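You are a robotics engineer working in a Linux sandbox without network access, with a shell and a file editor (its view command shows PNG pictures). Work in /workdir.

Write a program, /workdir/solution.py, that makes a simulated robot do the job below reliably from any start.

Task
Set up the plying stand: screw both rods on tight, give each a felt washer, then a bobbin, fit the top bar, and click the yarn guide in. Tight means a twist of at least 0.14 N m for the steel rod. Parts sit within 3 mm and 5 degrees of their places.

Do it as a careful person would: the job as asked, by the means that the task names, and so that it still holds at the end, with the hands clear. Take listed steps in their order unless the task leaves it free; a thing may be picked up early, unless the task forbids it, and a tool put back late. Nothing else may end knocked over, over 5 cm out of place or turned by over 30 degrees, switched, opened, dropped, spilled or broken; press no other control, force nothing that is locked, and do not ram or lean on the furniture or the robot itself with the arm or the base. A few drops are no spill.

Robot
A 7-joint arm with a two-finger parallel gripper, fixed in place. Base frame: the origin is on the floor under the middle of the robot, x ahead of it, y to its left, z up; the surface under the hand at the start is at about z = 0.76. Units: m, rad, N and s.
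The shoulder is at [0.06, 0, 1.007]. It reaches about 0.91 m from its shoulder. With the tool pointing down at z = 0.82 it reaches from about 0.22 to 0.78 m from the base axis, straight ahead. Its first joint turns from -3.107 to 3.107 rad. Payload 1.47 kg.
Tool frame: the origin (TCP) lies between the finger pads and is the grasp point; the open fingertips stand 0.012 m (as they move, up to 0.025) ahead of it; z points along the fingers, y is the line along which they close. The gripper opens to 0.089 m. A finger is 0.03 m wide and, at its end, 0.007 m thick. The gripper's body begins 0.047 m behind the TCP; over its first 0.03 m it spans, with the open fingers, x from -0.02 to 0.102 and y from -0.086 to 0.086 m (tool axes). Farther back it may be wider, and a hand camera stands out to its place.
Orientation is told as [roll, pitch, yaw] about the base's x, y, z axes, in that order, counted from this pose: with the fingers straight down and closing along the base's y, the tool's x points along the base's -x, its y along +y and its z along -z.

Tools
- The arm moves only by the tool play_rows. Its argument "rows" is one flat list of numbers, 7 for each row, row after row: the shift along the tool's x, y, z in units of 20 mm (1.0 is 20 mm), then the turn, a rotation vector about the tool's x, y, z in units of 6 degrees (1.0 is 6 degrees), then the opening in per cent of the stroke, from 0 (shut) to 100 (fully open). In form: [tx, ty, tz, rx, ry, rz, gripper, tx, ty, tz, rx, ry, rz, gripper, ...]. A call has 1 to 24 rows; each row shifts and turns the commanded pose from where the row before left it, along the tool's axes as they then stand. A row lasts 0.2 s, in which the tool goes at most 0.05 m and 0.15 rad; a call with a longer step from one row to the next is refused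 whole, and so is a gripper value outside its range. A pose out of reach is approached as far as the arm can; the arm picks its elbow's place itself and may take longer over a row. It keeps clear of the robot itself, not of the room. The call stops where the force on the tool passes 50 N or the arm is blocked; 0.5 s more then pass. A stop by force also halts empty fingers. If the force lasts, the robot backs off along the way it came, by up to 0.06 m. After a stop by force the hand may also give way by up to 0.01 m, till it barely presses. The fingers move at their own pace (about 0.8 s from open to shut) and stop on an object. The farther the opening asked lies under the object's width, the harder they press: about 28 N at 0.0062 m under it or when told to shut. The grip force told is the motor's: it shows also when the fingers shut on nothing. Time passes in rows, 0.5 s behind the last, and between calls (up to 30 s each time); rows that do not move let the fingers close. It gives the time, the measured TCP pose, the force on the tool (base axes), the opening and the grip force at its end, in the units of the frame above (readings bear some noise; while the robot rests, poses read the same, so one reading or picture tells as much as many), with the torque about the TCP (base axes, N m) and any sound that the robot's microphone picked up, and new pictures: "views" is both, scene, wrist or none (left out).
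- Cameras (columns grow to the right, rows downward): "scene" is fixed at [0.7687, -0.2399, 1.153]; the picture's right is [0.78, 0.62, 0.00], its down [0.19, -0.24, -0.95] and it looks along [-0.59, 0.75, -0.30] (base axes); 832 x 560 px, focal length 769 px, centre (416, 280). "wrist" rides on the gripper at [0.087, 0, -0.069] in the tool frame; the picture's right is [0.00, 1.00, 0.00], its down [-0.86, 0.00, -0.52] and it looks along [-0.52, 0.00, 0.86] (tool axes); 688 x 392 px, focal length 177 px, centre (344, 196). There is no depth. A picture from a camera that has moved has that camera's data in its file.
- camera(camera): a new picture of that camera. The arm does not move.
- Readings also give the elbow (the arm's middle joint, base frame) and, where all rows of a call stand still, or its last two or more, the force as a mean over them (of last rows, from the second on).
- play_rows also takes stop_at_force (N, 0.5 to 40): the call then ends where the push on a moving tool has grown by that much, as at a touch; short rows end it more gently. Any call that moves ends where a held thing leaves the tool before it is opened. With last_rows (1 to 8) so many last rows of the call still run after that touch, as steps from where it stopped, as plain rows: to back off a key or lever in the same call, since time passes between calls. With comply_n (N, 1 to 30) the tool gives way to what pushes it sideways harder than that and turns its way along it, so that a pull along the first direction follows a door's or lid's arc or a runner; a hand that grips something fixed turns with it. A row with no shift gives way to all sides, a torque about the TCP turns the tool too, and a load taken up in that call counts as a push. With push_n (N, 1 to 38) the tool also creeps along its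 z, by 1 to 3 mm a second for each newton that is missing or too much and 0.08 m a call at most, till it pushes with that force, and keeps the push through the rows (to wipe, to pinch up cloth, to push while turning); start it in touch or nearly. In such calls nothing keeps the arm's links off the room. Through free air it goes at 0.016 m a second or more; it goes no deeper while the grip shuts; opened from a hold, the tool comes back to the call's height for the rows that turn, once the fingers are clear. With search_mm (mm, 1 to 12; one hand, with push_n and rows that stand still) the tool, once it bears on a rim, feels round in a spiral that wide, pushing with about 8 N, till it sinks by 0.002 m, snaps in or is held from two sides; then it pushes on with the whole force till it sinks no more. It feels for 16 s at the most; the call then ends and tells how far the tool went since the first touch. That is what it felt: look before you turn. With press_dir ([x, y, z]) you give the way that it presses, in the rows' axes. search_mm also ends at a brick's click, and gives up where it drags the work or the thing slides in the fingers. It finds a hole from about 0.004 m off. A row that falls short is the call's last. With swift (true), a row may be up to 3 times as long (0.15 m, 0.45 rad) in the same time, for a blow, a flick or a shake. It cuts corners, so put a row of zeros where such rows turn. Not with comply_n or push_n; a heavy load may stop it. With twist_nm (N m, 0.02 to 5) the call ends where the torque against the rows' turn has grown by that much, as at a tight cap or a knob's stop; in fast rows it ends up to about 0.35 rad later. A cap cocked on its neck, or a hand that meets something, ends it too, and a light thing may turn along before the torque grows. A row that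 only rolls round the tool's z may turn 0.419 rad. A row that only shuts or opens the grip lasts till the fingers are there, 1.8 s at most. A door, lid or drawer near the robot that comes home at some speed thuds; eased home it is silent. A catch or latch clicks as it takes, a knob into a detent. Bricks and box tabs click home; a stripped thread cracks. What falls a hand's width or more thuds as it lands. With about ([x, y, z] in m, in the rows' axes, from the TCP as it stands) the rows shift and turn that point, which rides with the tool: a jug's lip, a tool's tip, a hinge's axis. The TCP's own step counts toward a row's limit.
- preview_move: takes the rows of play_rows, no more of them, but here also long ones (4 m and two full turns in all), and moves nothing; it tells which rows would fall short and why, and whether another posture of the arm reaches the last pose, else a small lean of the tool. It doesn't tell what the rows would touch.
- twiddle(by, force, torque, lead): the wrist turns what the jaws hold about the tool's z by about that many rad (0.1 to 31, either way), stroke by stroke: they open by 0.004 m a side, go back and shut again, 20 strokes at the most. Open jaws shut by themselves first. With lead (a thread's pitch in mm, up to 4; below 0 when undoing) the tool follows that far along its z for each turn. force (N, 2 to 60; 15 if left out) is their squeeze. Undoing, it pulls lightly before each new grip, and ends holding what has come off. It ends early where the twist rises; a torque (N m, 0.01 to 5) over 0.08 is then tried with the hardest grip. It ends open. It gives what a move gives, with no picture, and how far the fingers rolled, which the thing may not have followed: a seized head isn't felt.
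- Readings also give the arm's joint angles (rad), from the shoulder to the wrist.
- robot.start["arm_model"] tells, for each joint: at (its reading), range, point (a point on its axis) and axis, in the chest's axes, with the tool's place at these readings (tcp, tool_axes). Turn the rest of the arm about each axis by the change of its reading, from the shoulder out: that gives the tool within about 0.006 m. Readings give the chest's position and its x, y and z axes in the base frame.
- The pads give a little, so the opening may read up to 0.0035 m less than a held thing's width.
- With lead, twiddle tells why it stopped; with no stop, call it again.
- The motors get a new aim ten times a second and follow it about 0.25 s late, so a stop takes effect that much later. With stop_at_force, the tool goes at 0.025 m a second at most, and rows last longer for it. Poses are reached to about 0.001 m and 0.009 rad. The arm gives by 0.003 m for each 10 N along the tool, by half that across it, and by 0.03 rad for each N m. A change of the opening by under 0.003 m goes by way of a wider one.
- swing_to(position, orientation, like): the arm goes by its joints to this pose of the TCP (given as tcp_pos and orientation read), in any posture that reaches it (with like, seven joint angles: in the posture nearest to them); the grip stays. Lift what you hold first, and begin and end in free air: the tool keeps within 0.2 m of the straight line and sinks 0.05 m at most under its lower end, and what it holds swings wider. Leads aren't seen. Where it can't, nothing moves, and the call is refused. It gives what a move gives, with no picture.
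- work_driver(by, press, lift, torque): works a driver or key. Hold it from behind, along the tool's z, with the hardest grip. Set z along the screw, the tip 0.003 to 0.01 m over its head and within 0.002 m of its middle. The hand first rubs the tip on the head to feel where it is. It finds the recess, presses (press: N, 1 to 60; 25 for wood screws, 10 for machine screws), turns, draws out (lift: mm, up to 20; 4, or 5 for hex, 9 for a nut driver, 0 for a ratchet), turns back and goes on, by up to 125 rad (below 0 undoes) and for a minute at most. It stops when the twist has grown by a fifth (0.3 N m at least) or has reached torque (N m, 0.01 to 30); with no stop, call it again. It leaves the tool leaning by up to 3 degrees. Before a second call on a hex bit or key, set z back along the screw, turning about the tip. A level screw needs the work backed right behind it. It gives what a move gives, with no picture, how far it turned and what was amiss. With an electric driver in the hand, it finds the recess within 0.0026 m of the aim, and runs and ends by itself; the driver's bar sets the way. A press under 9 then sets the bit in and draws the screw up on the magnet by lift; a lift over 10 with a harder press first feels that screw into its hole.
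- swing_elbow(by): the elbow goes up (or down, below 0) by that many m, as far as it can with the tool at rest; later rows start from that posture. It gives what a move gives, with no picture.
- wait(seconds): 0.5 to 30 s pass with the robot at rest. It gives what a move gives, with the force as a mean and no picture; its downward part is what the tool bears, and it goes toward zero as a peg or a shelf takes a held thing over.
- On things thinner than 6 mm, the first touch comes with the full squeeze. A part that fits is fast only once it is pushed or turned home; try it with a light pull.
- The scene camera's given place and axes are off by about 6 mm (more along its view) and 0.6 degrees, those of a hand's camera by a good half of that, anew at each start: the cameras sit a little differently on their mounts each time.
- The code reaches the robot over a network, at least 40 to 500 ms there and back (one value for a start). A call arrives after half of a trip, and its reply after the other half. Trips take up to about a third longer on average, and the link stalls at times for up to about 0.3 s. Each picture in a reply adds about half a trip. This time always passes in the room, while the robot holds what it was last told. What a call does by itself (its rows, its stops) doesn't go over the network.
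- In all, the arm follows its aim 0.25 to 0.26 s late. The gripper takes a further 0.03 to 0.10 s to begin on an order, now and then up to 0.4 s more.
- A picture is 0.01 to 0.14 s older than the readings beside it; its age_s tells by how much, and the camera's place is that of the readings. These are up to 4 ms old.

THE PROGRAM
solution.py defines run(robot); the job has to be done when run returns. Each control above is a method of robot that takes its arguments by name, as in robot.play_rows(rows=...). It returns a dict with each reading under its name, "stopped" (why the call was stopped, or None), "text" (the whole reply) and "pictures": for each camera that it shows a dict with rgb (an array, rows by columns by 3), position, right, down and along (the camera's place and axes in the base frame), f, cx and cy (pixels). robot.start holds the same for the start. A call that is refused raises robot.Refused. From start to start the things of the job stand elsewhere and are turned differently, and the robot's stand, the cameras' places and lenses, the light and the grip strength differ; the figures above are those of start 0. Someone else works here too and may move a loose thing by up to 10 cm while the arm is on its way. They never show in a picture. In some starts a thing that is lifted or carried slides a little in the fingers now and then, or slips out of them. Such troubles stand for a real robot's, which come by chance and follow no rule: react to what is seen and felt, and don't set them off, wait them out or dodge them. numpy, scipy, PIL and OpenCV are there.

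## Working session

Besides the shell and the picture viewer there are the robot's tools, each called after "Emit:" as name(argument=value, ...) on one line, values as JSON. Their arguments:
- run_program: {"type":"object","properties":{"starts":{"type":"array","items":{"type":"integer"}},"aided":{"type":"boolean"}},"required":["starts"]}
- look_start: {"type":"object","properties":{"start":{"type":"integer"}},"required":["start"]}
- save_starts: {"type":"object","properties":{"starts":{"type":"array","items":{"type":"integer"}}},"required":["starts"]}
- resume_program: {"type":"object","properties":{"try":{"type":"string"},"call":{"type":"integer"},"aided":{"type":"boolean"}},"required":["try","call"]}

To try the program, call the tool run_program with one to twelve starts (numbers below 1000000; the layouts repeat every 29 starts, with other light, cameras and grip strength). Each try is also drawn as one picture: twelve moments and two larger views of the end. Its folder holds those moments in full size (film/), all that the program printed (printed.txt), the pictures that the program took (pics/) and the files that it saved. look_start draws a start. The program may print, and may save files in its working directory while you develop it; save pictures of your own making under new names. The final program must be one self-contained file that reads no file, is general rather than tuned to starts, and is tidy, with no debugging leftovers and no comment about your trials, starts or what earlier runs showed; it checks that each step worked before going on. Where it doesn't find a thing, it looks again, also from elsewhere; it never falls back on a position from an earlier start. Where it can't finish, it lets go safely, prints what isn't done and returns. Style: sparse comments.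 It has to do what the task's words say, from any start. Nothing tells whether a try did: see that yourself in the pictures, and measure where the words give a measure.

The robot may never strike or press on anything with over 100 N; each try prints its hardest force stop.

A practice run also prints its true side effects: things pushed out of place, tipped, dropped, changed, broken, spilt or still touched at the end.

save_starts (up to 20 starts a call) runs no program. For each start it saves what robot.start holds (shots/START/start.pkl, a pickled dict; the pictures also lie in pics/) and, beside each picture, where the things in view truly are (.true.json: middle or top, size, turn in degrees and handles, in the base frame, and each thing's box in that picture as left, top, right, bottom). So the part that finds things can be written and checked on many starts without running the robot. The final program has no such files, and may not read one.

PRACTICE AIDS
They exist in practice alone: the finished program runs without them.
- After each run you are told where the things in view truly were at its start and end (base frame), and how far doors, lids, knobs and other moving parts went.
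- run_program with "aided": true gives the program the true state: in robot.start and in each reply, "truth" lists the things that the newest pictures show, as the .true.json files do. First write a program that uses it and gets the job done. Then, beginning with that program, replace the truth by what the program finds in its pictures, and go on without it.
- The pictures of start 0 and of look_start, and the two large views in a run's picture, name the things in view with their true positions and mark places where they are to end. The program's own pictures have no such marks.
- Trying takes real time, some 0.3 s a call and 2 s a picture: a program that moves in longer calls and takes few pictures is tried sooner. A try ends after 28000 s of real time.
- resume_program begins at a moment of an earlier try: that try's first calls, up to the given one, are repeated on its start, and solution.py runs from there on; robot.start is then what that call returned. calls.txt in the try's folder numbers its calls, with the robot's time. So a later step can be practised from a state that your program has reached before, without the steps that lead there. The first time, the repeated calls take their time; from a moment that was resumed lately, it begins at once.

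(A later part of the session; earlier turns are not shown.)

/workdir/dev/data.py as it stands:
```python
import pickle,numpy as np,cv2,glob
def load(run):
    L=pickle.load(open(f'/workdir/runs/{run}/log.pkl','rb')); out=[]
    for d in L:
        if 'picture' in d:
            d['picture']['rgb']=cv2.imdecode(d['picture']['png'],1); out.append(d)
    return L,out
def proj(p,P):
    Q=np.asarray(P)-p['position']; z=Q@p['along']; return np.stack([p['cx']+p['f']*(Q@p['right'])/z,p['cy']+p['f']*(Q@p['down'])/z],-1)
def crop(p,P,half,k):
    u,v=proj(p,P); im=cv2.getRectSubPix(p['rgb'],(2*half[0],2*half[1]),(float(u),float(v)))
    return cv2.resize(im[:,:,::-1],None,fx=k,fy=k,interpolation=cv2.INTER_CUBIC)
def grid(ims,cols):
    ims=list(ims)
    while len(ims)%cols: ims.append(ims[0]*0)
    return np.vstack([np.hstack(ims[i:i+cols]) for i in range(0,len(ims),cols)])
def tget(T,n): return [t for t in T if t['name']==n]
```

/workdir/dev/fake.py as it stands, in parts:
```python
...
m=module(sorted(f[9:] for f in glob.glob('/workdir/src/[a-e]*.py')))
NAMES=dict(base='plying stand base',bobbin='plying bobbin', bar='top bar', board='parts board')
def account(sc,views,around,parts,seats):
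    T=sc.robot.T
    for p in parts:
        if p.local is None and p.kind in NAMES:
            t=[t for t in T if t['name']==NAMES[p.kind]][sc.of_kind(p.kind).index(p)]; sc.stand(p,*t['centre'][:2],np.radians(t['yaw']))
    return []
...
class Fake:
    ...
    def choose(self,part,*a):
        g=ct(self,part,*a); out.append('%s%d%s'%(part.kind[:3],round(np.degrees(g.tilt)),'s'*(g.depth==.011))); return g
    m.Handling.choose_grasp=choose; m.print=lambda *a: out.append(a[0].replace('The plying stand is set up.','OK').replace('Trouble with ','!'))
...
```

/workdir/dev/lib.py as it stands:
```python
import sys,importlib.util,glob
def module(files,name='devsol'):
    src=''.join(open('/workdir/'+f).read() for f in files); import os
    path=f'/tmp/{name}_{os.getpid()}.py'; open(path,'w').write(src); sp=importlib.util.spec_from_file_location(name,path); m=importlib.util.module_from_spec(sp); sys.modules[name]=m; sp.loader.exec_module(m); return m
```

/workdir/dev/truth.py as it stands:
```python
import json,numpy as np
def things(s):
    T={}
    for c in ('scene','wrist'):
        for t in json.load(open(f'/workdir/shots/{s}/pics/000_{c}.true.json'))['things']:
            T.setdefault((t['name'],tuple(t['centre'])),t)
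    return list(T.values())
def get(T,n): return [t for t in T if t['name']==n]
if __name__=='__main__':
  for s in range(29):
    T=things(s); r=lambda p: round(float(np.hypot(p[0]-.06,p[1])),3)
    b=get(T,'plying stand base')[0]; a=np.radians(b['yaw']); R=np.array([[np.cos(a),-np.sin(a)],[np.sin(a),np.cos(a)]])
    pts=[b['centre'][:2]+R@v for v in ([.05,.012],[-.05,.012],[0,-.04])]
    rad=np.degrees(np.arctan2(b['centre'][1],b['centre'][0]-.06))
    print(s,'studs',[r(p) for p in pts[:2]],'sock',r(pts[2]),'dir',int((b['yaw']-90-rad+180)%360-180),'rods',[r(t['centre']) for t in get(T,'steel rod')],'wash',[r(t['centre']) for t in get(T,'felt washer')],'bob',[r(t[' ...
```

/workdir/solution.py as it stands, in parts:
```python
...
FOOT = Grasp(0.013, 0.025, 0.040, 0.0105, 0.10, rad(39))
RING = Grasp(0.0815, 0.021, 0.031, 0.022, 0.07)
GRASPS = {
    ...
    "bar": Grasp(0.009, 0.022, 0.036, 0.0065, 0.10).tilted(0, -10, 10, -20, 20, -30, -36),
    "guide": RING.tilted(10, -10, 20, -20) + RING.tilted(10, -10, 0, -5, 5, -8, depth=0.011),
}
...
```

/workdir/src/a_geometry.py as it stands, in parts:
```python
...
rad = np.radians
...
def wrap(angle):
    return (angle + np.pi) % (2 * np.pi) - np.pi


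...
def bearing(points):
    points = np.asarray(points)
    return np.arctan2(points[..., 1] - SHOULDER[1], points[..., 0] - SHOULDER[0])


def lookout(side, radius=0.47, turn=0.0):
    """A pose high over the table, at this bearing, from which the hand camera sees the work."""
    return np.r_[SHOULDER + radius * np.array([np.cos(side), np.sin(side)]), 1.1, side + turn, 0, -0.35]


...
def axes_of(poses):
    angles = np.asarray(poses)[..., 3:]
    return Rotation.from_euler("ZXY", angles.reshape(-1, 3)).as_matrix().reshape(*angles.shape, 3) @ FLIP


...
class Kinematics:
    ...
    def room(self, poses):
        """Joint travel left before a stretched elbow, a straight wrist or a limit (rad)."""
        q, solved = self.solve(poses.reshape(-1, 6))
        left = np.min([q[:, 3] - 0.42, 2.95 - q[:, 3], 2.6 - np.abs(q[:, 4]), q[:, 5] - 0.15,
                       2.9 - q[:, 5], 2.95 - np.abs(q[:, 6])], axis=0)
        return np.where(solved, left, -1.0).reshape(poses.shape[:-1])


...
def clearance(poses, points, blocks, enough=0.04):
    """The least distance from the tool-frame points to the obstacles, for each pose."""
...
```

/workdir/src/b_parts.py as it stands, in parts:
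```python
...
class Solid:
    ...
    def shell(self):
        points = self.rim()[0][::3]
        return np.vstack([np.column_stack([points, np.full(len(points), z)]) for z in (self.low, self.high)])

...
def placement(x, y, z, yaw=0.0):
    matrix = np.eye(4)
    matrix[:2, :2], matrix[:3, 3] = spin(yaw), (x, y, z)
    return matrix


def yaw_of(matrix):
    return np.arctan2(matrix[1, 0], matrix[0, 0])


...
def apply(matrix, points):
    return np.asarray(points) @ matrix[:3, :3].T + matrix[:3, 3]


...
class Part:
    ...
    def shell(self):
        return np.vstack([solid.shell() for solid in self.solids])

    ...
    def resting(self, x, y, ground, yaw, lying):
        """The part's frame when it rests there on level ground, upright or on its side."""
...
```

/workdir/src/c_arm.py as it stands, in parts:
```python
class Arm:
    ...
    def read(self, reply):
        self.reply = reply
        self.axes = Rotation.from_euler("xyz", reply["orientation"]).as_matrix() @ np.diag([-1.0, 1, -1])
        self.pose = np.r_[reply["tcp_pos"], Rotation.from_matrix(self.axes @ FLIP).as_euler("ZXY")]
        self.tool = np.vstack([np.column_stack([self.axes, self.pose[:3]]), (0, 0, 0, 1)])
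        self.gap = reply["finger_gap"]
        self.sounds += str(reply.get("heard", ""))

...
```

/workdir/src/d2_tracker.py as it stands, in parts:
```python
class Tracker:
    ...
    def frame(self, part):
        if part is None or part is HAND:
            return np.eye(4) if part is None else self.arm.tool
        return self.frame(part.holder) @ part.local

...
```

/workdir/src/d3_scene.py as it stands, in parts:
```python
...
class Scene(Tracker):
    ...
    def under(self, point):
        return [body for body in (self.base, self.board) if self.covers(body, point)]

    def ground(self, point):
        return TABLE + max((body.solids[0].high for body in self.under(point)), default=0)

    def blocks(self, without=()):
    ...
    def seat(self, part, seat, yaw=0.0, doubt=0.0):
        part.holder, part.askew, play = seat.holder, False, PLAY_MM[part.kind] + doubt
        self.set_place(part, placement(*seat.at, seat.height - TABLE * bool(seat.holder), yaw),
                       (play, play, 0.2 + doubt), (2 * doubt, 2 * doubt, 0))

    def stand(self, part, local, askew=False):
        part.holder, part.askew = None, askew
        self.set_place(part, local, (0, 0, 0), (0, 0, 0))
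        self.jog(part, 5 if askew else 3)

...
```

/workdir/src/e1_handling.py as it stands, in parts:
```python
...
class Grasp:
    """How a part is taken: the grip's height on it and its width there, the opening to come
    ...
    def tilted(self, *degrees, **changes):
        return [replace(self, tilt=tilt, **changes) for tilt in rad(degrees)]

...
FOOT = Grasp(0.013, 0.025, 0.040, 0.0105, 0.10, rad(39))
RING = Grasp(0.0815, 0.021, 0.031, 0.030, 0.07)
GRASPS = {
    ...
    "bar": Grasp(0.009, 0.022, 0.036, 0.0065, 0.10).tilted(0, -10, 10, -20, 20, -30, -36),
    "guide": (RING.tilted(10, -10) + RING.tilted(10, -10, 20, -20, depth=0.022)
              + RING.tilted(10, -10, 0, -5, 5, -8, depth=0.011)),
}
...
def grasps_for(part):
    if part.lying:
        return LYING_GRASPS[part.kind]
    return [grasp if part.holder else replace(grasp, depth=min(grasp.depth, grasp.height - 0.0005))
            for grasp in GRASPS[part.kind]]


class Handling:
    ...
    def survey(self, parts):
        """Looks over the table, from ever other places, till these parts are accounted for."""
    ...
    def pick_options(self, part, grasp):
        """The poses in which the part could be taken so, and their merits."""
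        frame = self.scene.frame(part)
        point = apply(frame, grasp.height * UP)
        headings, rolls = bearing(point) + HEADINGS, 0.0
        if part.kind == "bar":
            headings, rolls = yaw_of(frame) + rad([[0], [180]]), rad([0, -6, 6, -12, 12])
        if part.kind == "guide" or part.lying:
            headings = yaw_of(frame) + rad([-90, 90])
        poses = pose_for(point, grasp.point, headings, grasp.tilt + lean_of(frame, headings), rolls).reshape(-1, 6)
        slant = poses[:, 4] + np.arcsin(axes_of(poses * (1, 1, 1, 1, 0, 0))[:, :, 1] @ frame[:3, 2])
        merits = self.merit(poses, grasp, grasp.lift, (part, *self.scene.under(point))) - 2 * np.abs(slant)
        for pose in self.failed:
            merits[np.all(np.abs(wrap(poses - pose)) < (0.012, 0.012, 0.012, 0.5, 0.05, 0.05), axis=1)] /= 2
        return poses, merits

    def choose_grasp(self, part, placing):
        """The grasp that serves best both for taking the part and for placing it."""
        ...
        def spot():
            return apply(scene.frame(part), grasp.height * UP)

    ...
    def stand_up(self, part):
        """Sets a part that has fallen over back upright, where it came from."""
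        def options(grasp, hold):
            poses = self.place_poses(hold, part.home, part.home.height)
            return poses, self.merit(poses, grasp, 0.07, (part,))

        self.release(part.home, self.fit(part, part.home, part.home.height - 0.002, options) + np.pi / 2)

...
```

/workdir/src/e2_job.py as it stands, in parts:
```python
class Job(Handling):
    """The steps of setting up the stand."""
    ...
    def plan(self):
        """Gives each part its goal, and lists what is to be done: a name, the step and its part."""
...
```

```bash
cd /workdir; python3 - <<'EOF'
s=open('src/e1_handling.py').read()
a='''        slant = poses[:, 4] + np.arcsin(axes_of(poses * (1, 1, 1, 1, 0, 0))[:, :, 1] @ frame[:3, 2])
'''
assert a in s
s=s.replace(a,'''        slant = np.abs(axes_of(poses)[:, :, 1] @ frame[:3, 2])
''').replace('- 2 * np.abs(slant)','- 2 * slant')
open('src/e1_handling.py','w').write(s)
s=open('dev/fake.py').read()
s=s.replace('def account(sc,views,around,parts,seats):','def account(sc,views,around,parts):').replace("sc.stand(p,*t['centre'][:2],np.radians(t['yaw']))","sc.stand(p,m.placement(*t['centre'][:2],.76,np.radians(t['yaw'])))")
s=s.replace("'s'*(g.depth==.011)","'s'*(g.depth==.011)+'m'*(g.depth==.022)")
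open('dev/fake.py','w').write(s)
EOF
export OMP_NUM_THREADS=1; (python3 dev/fake.py $(seq 0 14) > /tmp/f1.txt 2>&1 &  python3 dev/fake.py $(seq 15 28) > /tmp/f2.txt 2>&1; wait); cat /tmp/f1.txt /tmp/f2.txt | cut -c1-200
```

```text
0 side 42 rod0 rod-12 was0 was0 bob-12 bob-20 bar0 gui10m OK sim 451 cpu 12
1 side 41 rod0 rod0 was0 was0 bob0 bob0 bar0 gui10m OK sim 420 cpu 14
2 side 49 rod0 rod0 was0 was0 bob-20 bob-12 bar0 gui-10 OK sim 451 cpu 13
3 side 53 rod-20 rod-12 was-20 was0 bob-20 bob0 bar-30 gui10m OK sim 545 cpu 18
4 side 37 rod0 rod-12 was0 was0 bob0 bob-12 bar0 gui10m OK sim 451 cpu 14
5 side 55 rod0 rod0 was0 was0 bob-12 bob0 bar10 gui10m OK sim 432 cpu 17
6 side 46 rod-12 rod-20 was0 was0 bob-12 bob-12 bar0 gui-5s OK sim 481 cpu 15
7 side 41 rod0 rod0 was0 was0 bob0 bob0 bar0 gui10m OK sim 447 cpu 14
8 side 45 rod0 rod0 was-12 was-12 bob-12 bob0 bar0 gui-10 OK sim 459 cpu 16
9 side 40 rod0 rod0 was0 was0 bob0 bob-12 bar0 gui10m OK sim 451 cpu 15
10 side 47 rod-20 rod-20 was-12 was0 bob-12 bob0 bar-10 gui10m OK sim 472 cpu 16
11 side 41 rod-20 rod-28 was-12 was-12 bob-20 bob-20 bar-10 gui-10m OK sim 590 cpu 16
12 side 44 rod-12 rod-12 was0 was0 bob-12 bob-12 bar0 gui10m OK sim 460 cpu 13
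13 side 52 rod-12 rod-12 was-12 was0 bob-12 bob0 bar-30 gui10m OK sim 446 cpu 16
14 side 39 rod0 rod0 was0 was0 bob0 bob0 bar-10 gui10m OK sim 441 cpu 14
15 side 50 rod0 rod0 was0 was-12 bob-12 bob-12 bar0 gui-10 OK sim 472 cpu 13
16 side 42 rod-12 rod-12 was0 was0 bob-12 bob0 bar-10 gui10m OK sim 471 cpu 14
17 side 36 rod-12 rod-12 was0 was0 bob0 bob0 bar-10 gui10m OK sim 463 cpu 13
18 side 53 rod-12 rod-12 was-12 was0 bob-12 bob-28 bar-10 gui10m OK sim 466 cpu 16
19 side 38 rod0 rod0 was0 was0 bob-12 bob0 bar0 gui10m OK sim 446 cpu 13
20 side 43 rod0 rod0 was0 was0 bob0 bob0 bar0 gui10m OK sim 446 cpu 15
21 side 32 rod-20 rod-28 was-20 was-12 bob-20 bob-12 bar-10 gui10m OK sim 545 cpu 18
22 side 47 rod0 rod0 was0 was0 bob0 bob-12 bar0 gui10m OK sim 475 cpu 15
23 side 39 rod0 rod-12 was0 was0 bob0 bob0 bar0 gui10m OK sim 469 cpu 15
24 side 36 rod0 rod0 was0 was0 bob0 bob0 bar0 gui10m OK sim 451 cpu 14
25 side 48 rod-12 rod-12 was0 was0 bob-20 bob0 bar-20 gui10m OK sim 472 cpu 17
26 side 45 rod-12 rod-12 was-12 was-12 bob-20 bob-12 bar0 gui-10s OK sim 590 cpu 16
27 side 41 rod-12 rod-12 was-12 was0 bob-20 bob0 bar0 gui10m OK sim 550 cpu 15
28 side 51 rod0 rod-12 was0 was0 bob0 bob-12 bar0 gui10m OK sim 458 cpu 15
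```

```bash
cd /workdir; python3 - <<'EOF'
s=open('src/e1_handling.py').read()
s=s.replace('RING = Grasp(0.0815, 0.021, 0.031, 0.030, 0.07)','RING = Grasp(0.0815, 0.021, 0.031, 0.022, 0.07)')
s=s.replace('''(RING.tilted(10, -10) + RING.tilted(10, -10, 20, -20, depth=0.022)
              + RING.tilted(10, -10, 0, -5, 5, -8, depth=0.011)),''','''RING.tilted(10, -10, 20, -20) + RING.tilted(10, -10, 0, -5, 5, -8, depth=0.011),''')
open('src/e1_handling.py','w').write(s)
EOF
cat > dev/feas3.py <<'EOF'
"""How often a lying part can be stood up (planning only)."""
import sys; sys.path[:0]=['/workdir/dev']
from fake import *
from collections import Counter
rng=np.random.default_rng(1); C=Counter()
for n in map(int,sys.argv[1:]):
    for kind in ('rod','bobbin','guide')*2:
        f=Fake(n); job=m.Job(f); sc=job.scene; m.print=lambda *a: out.append(a[0]); out=[]
        job.survey(sc.parts[:5]); steps=job.plan()
        part=[p for _,_,p in steps if p.kind==kind][0]
        for _,_,p in steps:
            if p is part: break
            sc.seat(p,p.goal)
        a,b=sc.spot(part.home,0),sc.spot(part.goal,0)
        for _ in range(100):
            xy=(a+(b-a)*rng.random())[:2]+rng.normal(0,.05,2); loc=part.resting(*xy,sc.ground(np.r_[xy,0]),rng.uniform(-3.14,3.14),True)
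            pts=m.apply(loc,part.shell())
            if m.clearance(np.array([[0,0,0,0,0,0.]]),pts@m.FLIP,sc.blocks([part]+sc.under(np.r_[xy,0])))[0]>0 and len({sc.ground(q) for q in pts})==1: break
        sc.stand(part,loc); res='ok'
        try: job.stand_up(part); g=job.grasp; res='ok %d %.2f'%(np.degrees(g.tilt),g.height); job.choose_grasp(part,lambda g:1)
        except m.Trouble as e:
            res=str(e)[:14]; best=max(job.pick_options(part,g)[1].max() for g in m.grasps_for(part)) if part.lying else 9
            h=m.yaw_of(loc)-np.pi/2-m.bearing(xy)
            print(n,kind,e,'pick merit %.2f r %.2f top towards %.0f'%(best,np.linalg.norm(xy-m.SHOULDER),np.degrees(m.wrap(h))),'space %.3f'%m.clearance(np.array([[0,0,0,0,0,0.]]),pts@m.FLIP,sc.blocks([part]+sc.under(np.r_[xy,0])))[0],flush=True)
        if out: print(n,kind,out)
        C[kind,res]+=1
for k in sorted(C): print(k,C[k])
EOF
export OMP_NUM_THREADS=1; (python3 dev/feas3.py $(seq 0 14) > /tmp/f1.txt 2>&1 &  python3 dev/feas3.py $(seq 15 28) > /tmp/f2.txt 2>&1; wait); cat /tmp/f1.txt /tmp/f2.txt | cut -c1-200
python3 - <<'EOF'
import sys; sys.path[:0]=['/workdir/dev']
from fake import *
f=Fake(0)
for R in m.VIEWPOINTS:
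    print([round(float(f.K.room(m.lookout(.7+m.rad(a),r,m.rad(t)))),2) for a,r,t in R])
for r in (.3,.34,.38,.42,.46,.5,.54,.58,.62,.66): print(r,[round(float(f.K.room(m.lookout(.7,r,m.rad(t)))),2) for t in (0,40,70,100,140)])
EOF
```

```text
0 rod no way to take the rod to its place pick merit -0.38 r 0.69 top towards -87 space 0.011
0 guide no way to take the guide to its place pick merit -0.36 r 0.57 top towards -173 space 0.006
0 rod no way to take the rod to its place pick merit -0.84 r 0.54 top towards -179 space 0.026
0 guide no way to take the guide to its place pick merit -0.03 r 0.38 top towards -163 space 0.010
1 rod no way to take the rod to its place pick merit -0.63 r 0.44 top towards 51 space 0.007
1 guide no way to take the guide to its place pick merit -0.69 r 0.44 top towards 123 space 0.009
2 bobbin no way to take the bobbin to its place pick merit -1.00 r 0.65 top towards 52 space 0.006
2 rod no way to take the rod to its place pick merit -0.29 r 0.62 top towards -83 space 0.010
2 bobbin no way to take the bobbin to its place pick merit -1.00 r 0.72 top towards 80 space 0.029
3 rod no way to take the rod to its place pick merit -1.00 r 0.79 top towards 65 space 0.040
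3 bobbin no way to take the bobbin to its place pick merit -0.45 r 0.66 top towards -109 space 0.011
3 rod no way to take the rod to its place pick merit -0.30 r 0.63 top towards 177 space 0.034
3 guide no way to take the guide to its place pick merit -0.89 r 0.60 top towards -178 space 0.004
4 rod no way to take the rod to its place pick merit -0.03 r 0.60 top towards -144 space 0.008
4 guide no way to take the guide to its place pick merit -0.40 r 0.56 top towards 119 space 0.008
4 rod no way to take the rod to its place pick merit -0.77 r 0.58 top towards -157 space 0.004
4 bobbin no way to take the bobbin to its place pick merit -0.72 r 0.44 top towards 177 space 0.023
4 guide no way to take the guide to its place pick merit -0.30 r 0.61 top towards -112 space 0.003
5 bobbin no way to take the bobbin to its place pick merit -1.00 r 0.60 top towards -7 space 0.005
5 guide no way to take the guide to its place pick merit -0.20 r 0.62 top towards 132 space 0.007
5 guide no way to take the guide to its place pick merit -0.88 r 0.64 top towards -112 space 0.001
6 rod no way to take the rod to its place pick merit -1.00 r 0.71 top towards -9 space 0.009
6 bobbin no way to take the bobbin to its place pick merit -0.69 r 0.44 top towards 176 space 0.040
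6 rod no way to take the rod to its place pick merit -1.00 r 0.74 top towards 27 space 0.004
6 guide no way to take the guide to its place pick merit -1.00 r 0.78 top towards 73 space 0.026
7 bobbin no way to take the bobbin to its place pick merit -0.62 r 0.50 top towards -175 space 0.020
7 guide no way to take the guide to its place pick merit -0.70 r 0.38 top towards -51 space 0.022
7 bobbin no way to take the bobbin to its place pick merit -0.68 r 0.41 top towards -174 space 0.040
7 guide no way to take the guide to its place pick merit -0.99 r 0.50 top towards 95 space 0.010
8 bobbin no free way for the hand pick merit 9.00 r 0.26 top towards 114 space 0.040
8 rod no way to take the rod to its place pick merit -0.19 r 0.56 top towards -91 space 0.021
9 rod no way to take the rod to its place pick merit -1.00 r 0.66 top towards 32 space 0.007
9 rod no way to take the rod to its place pick merit -1.00 r 0.64 top towards -12 space 0.007
10 rod no way to take the rod to its place pick merit -1.00 r 0.74 top towards -60 space 0.025
10 bobbin no way to take the bobbin to its place pick merit -0.86 r 0.66 top towards -100 space 0.000
10 guide no way to take the guide to its place pick merit -1.00 r 0.65 top towards -13 space 0.005
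10 rod no way to take the rod to its place pick merit -0.32 r 0.61 top towards -173 space 0.040
11 rod no way to take the rod to its place pick merit -1.00 r 0.75 top towards 50 space 0.010
11 bobbin no way to take the bobbin to its place pick merit -0.99 r 0.66 top towards -94 space 0.008
11 guide no way to take the guide to its place pick merit -1.00 r 0.62 top towards -17 space 0.011
11 rod no way to take the rod to its place pick merit -0.60 r 0.63 top towards -75 space 0.001
12 rod no way to take the rod to its place pick merit -1.00 r 0.74 top towards -98 space 0.033
12 guide no way to take the guide to its place pick merit -1.00 r 0.62 top towards 22 space 0.040
12 rod no way to take the rod to its place pick merit -1.00 r 0.66 top towards 22 space 0.013
12 bobbin no way to take the bobbin to its place pick merit -1.00 r 0.65 top towards 17 space 0.040
13 guide no way to take the guide to its place pick merit -1.00 r 0.65 top towards -12 space 0.040
13 guide no way to take the guide to its place pick merit 0.46 r 0.61 top towards -17 space 0.040
14 bobbin no way to take the bobbin to its place pick merit -0.02 r 0.45 top towards -15 space 0.010
14 rod no way to take the rod to its place pick merit -0.23 r 0.48 top towards 168 space 0.040
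14 bobbin no way to take the bobbin to its place pick merit -0.65 r 0.52 top towards -58 space 0.024
('bobbin', 'no free way fo') 1
('bobbin', 'no way to take') 13
('bobbin', 'ok -55 0.06') 5
('bobbin', 'ok -65 0.06') 7
('bobbin', 'ok 50 0.06') 4
('guide', 'no way to take') 16
('guide', 'ok -55 0.04') 5
('guide', 'ok -65 0.04') 3
('guide', 'ok 50 0.04') 6
('rod', 'no way to take') 20
('rod', 'ok -55 0.07') 4
('rod', 'ok -65 0.07') 2
('rod', 'ok 50 0.07') 1
('rod', 'ok 50 0.09') 3
15 rod no way to take the rod to its place pick merit -1.00 r 0.75 top towards 68 space 0.040
15 guide no way to take the guide to its place pick merit -0.28 r 0.53 top towards -17 space 0.008
15 rod no way to take the rod to its place pick merit -1.00 r 0.68 top towards -60 space 0.004
15 guide no way to take the guide to its place pick merit -0.82 r 0.51 top towards 45 space 0.003
16 rod no way to take the rod to its place pick merit -1.00 r 0.72 top towards -42 space 0.010
16 bobbin no way to take the bobbin to its place pick merit -0.99 r 0.52 top towards 27 space 0.033
16 guide no way to take the guide to its place pick merit -0.89 r 0.54 top towards 120 space 0.002
16 rod no way to take the rod to its place pick merit -1.00 r 0.71 top towards -13 space 0.001
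17 rod no way to take the rod to its place pick merit -0.82 r 0.61 top towards -123 space 0.035
17 rod no way to take the rod to its place pick merit -0.01 r 0.64 top towards 135 space 0.007
17 bobbin no way to take the bobbin to its place pick merit -0.12 r 0.60 top towards -146 space 0.022
18 rod no way to take the rod to its place pick merit -0.24 r 0.73 top towards -162 space 0.011
18 guide no way to take the guide to its place pick merit -0.49 r 0.48 top towards -168 space 0.018
18 rod no way to take the rod to its place pick merit -1.00 r 0.67 top towards 53 space 0.020
18 bobbin no way to take the bobbin to its place pick merit -0.06 r 0.60 top towards -164 space 0.035
19 guide no way to take the guide to its place pick merit -0.75 r 0.69 top towards -111 space 0.002
19 rod no way to take the rod to its place pick merit -1.00 r 0.69 top towards -31 space 0.040
19 bobbin no way to take the bobbin to its place pick merit -0.18 r 0.39 top towards 69 space 0.040
19 guide no way to take the guide to its place pick merit -0.55 r 0.53 top towards 26 space 0.022
20 rod no way to take the rod to its place pick merit -1.00 r 0.62 top towards -8 space 0.028
20 bobbin no way to take the bobbin to its place pick merit -0.27 r 0.36 top towards 167 space 0.040
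20 rod no way to take the rod to its place pick merit -1.00 r 0.71 top towards 69 space 0.008
20 bobbin no way to take the bobbin to its place pick merit -0.91 r 0.59 top towards -159 space 0.004
21 rod no way to take the rod to its place pick merit -0.19 r 0.72 top towards -170 space 0.001
21 bobbin no way to take the bobbin to its place pick merit -0.46 r 0.71 top towards -151 space 0.016
21 rod no free way for the hand pick merit 9.00 r 0.72 top towards 163 space 0.009
21 guide no way to take the guide to its place pick merit -0.28 r 0.60 top towards 21 space 0.006
22 rod no way to take the rod to its place pick merit -0.34 r 0.58 top towards 122 space 0.026
22 bobbin no way to take the bobbin to its place pick merit -0.35 r 0.59 top towards -25 space 0.007
22 rod no way to take the rod to its place pick merit -1.00 r 0.65 top towards 35 space 0.017
22 guide no way to take the guide to its place pick merit -0.57 r 0.32 top towards 169 space 0.040
23 bobbin no way to take the bobbin to its place pick merit -1.00 r 0.65 top towards -42 space 0.040
23 guide no way to take the guide to its place pick merit -0.68 r 0.57 top towards -115 space 0.003
23 rod no way to take the rod to its place pick merit -0.08 r 0.63 top towards 50 space 0.026
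23 bobbin no way to take the bobbin to its place pick merit -0.97 r 0.64 top towards -102 space 0.029
24 guide no way to take the guide to its place pick merit -0.75 r 0.48 top towards -25 space 0.016
24 rod no way to take the rod to its place pick merit -0.53 r 0.57 top towards -172 space 0.005
24 bobbin no way to take the bobbin to its place pick merit -1.00 r 0.69 top towards 21 space 0.040
24 guide no way to take the guide to its place pick merit -0.97 r 0.53 top towards -172 space 0.008
25 rod no way to take the rod to its place pick merit -0.35 r 0.57 top towards -169 space 0.040
25 bobbin no way to take the bobbin to its place pick merit -1.00 r 0.60 top towards -18 space 0.009
26 rod no way to take the rod to its place pick merit -1.00 r 0.62 top towards 1 space 0.023
26 guide no way to take the guide to its place pick merit -1.00 r 0.78 top towards -115 space 0.002
26 rod no way to take the rod to its place pick merit -0.61 r 0.51 top towards -78 space 0.010
27 rod no way to take the rod to its place pick merit -0.98 r 0.68 top towards 123 space 0.006
27 rod no way to take the rod to its place pick merit -0.99 r 0.64 top towards 61 space 0.008
27 bobbin no way to take the bobbin to its place pick merit -1.00 r 0.65 top towards -61 space 0.033
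27 guide no way to take the guide to its place pick merit -0.16 r 0.61 top towards -175 space 0.022
28 rod no way to take the rod to its place pick merit -1.00 r 0.74 top towards -29 space 0.015
28 bobbin no way to take the bobbin to its place pick merit -1.00 r 0.60 top towards -11 space 0.020
28 bobbin no way to take the bobbin to its place pick merit -0.99 r 0.74 top towards -116 space 0.001
28 guide no way to take the guide to its place pick merit -0.77 r 0.57 top towards 118 space 0.040
('bobbin', 'no way to take') 15
('bobbin', 'ok -55 0.06') 2
('bobbin', 'ok -65 0.06') 8
('bobbin', 'ok 50 0.06') 3
('guide', 'no way to take') 14
('guide', 'ok -55 0.04') 5
('guide', 'ok -65 0.04') 6
('guide', 'ok 50 0.04') 3
('rod', 'no free way fo') 1
('rod', 'no way to take') 22
('rod', 'ok -65 0.07') 2
('rod', 'ok 50 0.07') 2
('rod', 'ok 50 0.09') 1
[1.22, 0.86, 1.22]
[0.85, 0.88, 0.85]
[0.62, 0.62, -1.0]
0.3 [0.47, 0.54, 0.66, 0.8, 0.36]
0.34 [0.54, 0.62, 0.75, 0.9, 0.38]
0.38 [0.62, 0.71, 0.85, 0.98, 0.39]
0.42 [0.72, 0.81, 0.96, 1.0, 0.4]
0.46 [0.83, 0.93, 1.09, 1.02, 0.42]
0.5 [0.85, 1.0, 1.22, 1.04, 0.44]
0.54 [0.86, 1.01, 1.13, 0.85, 0.38]
0.58 [0.88, 1.03, 0.93, 0.57, -1.0]
0.62 [0.92, 0.96, 0.67, -1.0, -1.0]
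0.66 [0.87, 0.7, 0.22, -1.0, -1.0]
```

```bash
cd /workdir; cat dev/truth.py | head -30; cat > dev/plan_all.py <<'EOF'
import sys; sys.path[:0]=['/workdir/dev']
from truth import things
import numpy as np, cv2
from collections import Counter
C=Counter(); tiles=[]
for n in range(28):
    im=np.full((300,300,3),255,np.uint8); P=lambda p:(int(150-(p[1]-.35)*300),int(150-(p[0]-.4)*300))
    for r in (.3,.45,.6): cv2.circle(im,P((.06,0)),int(r*300),(220,220,220),1)
    for t in things(n):
        C[t['name']]+=1
        if 'centre' not in t: continue
        own=t['name'] in ('plying stand base','steel rod','felt washer','plying bobbin','top bar','yarn guide','parts board')
        s=np.array(t.get('size',[.02,.02]))[:2]/2; y=np.radians(t.get('yaw',0)); R=np.array([[np.cos(y),-np.sin(y)],[np.sin(y),np.cos(y)]])
        cv2.polylines(im,[np.array([P(np.array(t['centre'][:2])+R@(s*k)) for k in ((1,1),(1,-1),(-1,-1),(-1,1))])],True,(0,0,0) if own else (0,0,255))
    cv2.putText(im,str(n),(5,20),0,.6,(0,0,0)); tiles.append(cv2.copyMakeBorder(im[30:270,30:270],1,1,1,1,0))
cv2.imwrite('v/plan.png',np.vstack([np.hstack(tiles[i:i+7]) for i in range(0,28,7)])); print(C)
EOF
python3 dev/plan_all.py
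```

```text
import json,numpy as np
def things(s):
    T={}
    for c in ('scene','wrist'):
        for t in json.load(open(f'/workdir/shots/{s}/pics/000_{c}.true.json'))['things']:
            T.setdefault((t['name'],tuple(t['centre'])),t)
    return list(T.values())
def get(T,n): return [t for t in T if t['name']==n]
if __name__=='__main__':
  for s in range(29):
    T=things(s); r=lambda p: round(float(np.hypot(p[0]-.06,p[1])),3)
    b=get(T,'plying stand base')[0]; a=np.radians(b['yaw']); R=np.array([[np.cos(a),-np.sin(a)],[np.sin(a),np.cos(a)]])
    pts=[b['centre'][:2]+R@v for v in ([.05,.012],[-.05,.012],[0,-.04])]
    rad=np.degrees(np.arctan2(b['centre'][1],b['centre'][0]-.06))
    print(s,'studs',[r(p) for p in pts[:2]],'sock',r(pts[2]),'dir',int((b['yaw']-90-rad+180)%360-180),'rods',[r(t['centre']) for t in get(T,'steel rod')],'wash',[r(t['centre']) for t in get(T,'felt washer')],'bob',[r(t['centre']) for t in get(T,'plying bobbin')],'bar',r(get(T,'top bar')[0]['centre']))
Counter({'felt washer': 56, 'plying bobbin': 56, 'steel rod': 56, 'plying stand base': 28, 'top bar': 28, 'yarn guide': 28, 'parts board': 17, 'ball winder crank': 5, 'ball winder core': 5, 'ball winder chuck': 1})
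```

View /workdir/v/plan.png

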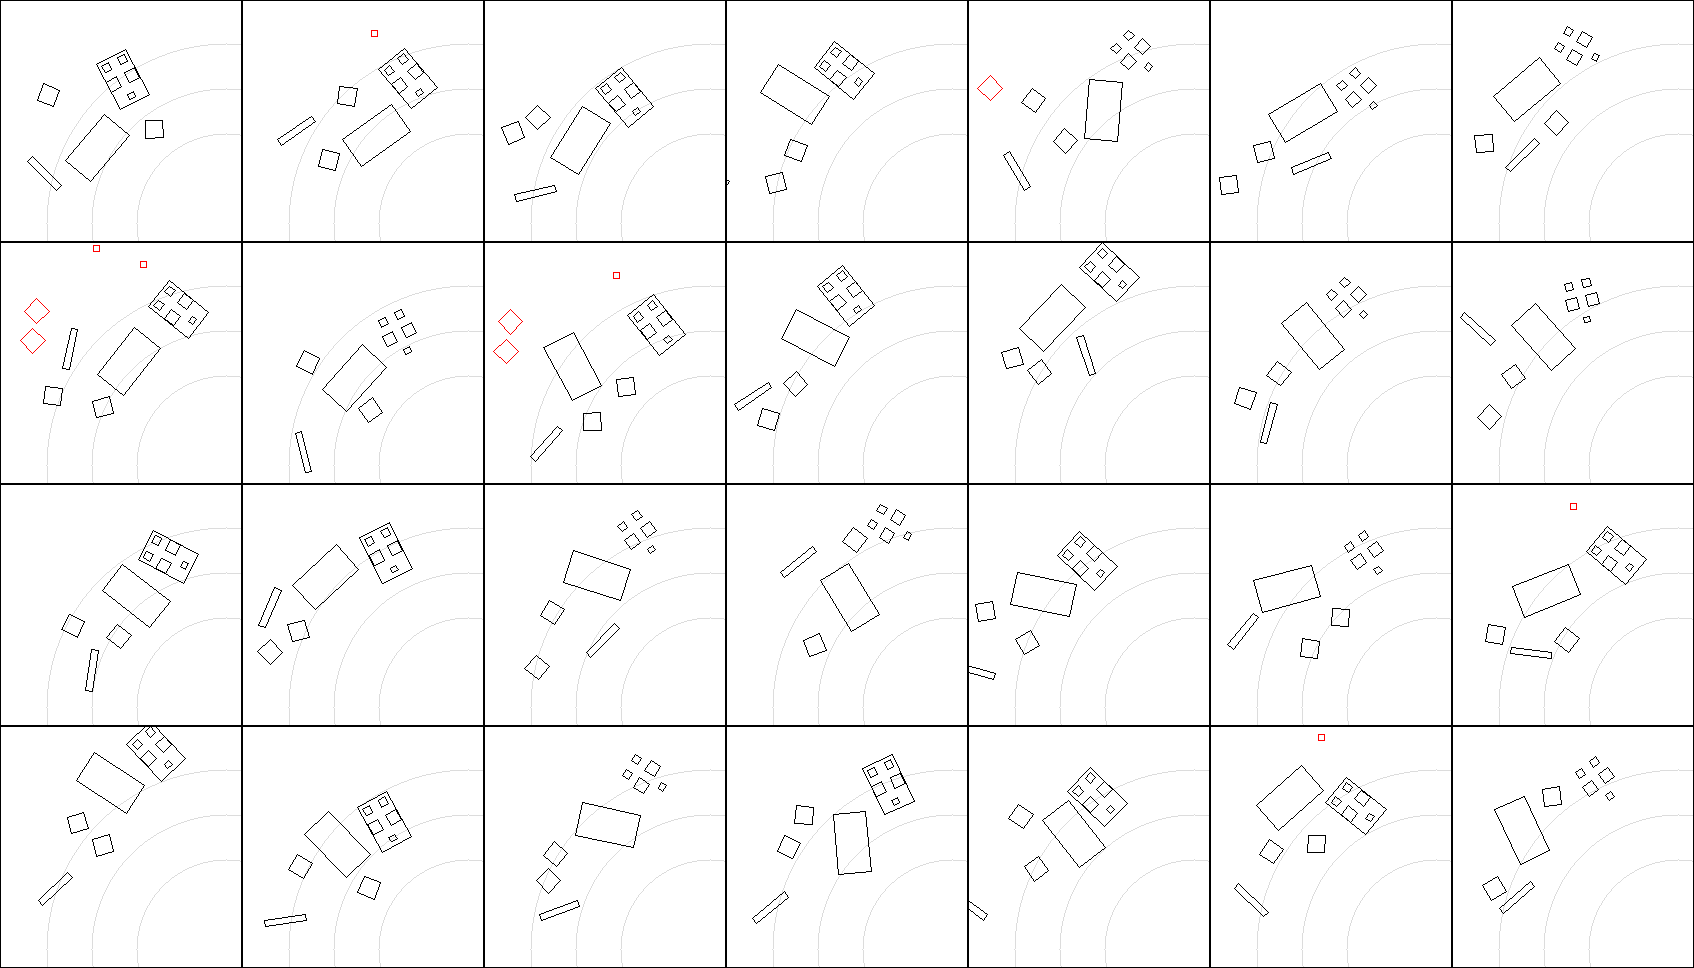

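```bash
cd /workdir; ls runs | tail -30; cat dev/rl.py dev/ov.py; python3 - <<'EOF'
import pickle,cv2,numpy as np,glob
ims=[]
for r in sorted(glob.glob('/workdir/runs/016_*'))[:6]:
    L=pickle.load(open(r+'/log.pkl','rb')); P=[d for d in L if 'picture' in d]
    ims.append(cv2.imdecode(P[1]['picture']['png'],1)[...,::-1])
cv2.imwrite('/workdir/v/t.png',np.vstack([np.hstack(ims[i:i+2]) for i in (0,2,4)]))
EOF
```

```text
014_start11
014_start27
015_start11
015_start2
015_start21
015_start22
015_start26
015_start6
016_start11
016_start26
016_start30
016_start32
016_start33
016_start34
016_start36
016_start37
016_start38
016_start39
016_start41
016_start42
017_start58
017_start59
017_start62
017_start63
017_start65
017_start67
017_start72
017_start73
017_start77
017_start78
"""Re-runs single looks from their logged state."""
import sys; sys.path[:0]=['/workdir/dev']
from data import *; from lib import module; import time,types
m=module(sorted(f[9:] for f in glob.glob('/workdir/src/[a-e]*.py')))
NAMES=dict(base='plying stand base', rod='steel rod', washer='felt washer', bobbin='plying bobbin', bar='top bar', guide='yarn guide', board='parts board')
def tool(d):
    T=np.eye(4); T[:3,:3]=m.axes_of(d['pose']); T[:3,3]=d['pose'][:3]; return T
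def scene(d,key='state'):
    arm=types.SimpleNamespace(tool=tool(d),gap=d['gap'],pose=d['pose']); rob=types.SimpleNamespace(camera=lambda camera:dict(pictures=dict(wrist=d['picture'])))
    sc=m.Scene(rob,arm); mount,sp,pl=d[key]
    sc.restore((mount,sp.astype(float),[(m.HAND if h=='hand' else None if h is None else sc.parts[h],l,bool(a and a[0])) for h,l,*a in pl])); return sc
def err(sc,p,d):
    c=m.apply(sc.frame(p),(0,0,dict(base=.019,board=.015).get(p.kind,p.height/2))); ts=tget(d.get('truth',[]),NAMES[p.kind])
    return (1000*min((c-t['centre'] for t in ts),key=np.linalg.norm)).round(1) if ts else None
def overlay(v,tr,parts,P,half,k):
    u=v.project(np.array(P)); u=np.round(u); im=cv2.getRectSubPix(v.image.clip(0,255).astype(np.uint8),(2*half+1,2*half+1),(float(u[0]),float(u[1])))
    im=cv2.resize(im[:,:,::-1],None,fx=k,fy=k,interpolation=cv2.INTER_CUBIC)
    for mk in tr.marks(v,parts):
        for q in mk[2]: cv2.circle(im,tuple(np.round((q-u+half+.5)*k-.5).astype(int).tolist()),1,(0,255,0),-1)
    return im
"""ov.py run:n[:half] ... : overlays of the estimate after those looks, round the held part (or the TCP)."""
import sys; sys.path[:0]=['/workdir/dev']
from rl import *
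ims=[]
for a in sys.argv[1:]:
    run,n,*h=a.split(':'); L,P=load(run); d=[d for d in P if d['n']==int(n)][0]; sc=scene(d,'after' if 'after' in d else 'state'); v=sc.snap(); p=sc.held
    half=int(h[0]) if h else 50
    c=m.apply(sc.frame(p),(0,0,min(p.height/2,.04) if p.kind!='rod' else .01)) if p else d['pose'][:3]
    im=cv2.resize(overlay(v,sc,sc.placed(),c,half,200/half),(400,400)); cv2.putText(im,a[-16:],(4,16),0,.5,(0,255,255),1); ims.append(im)
cv2.imwrite('/workdir/v/ov.png',grid(ims,min(3,len(ims))))
```

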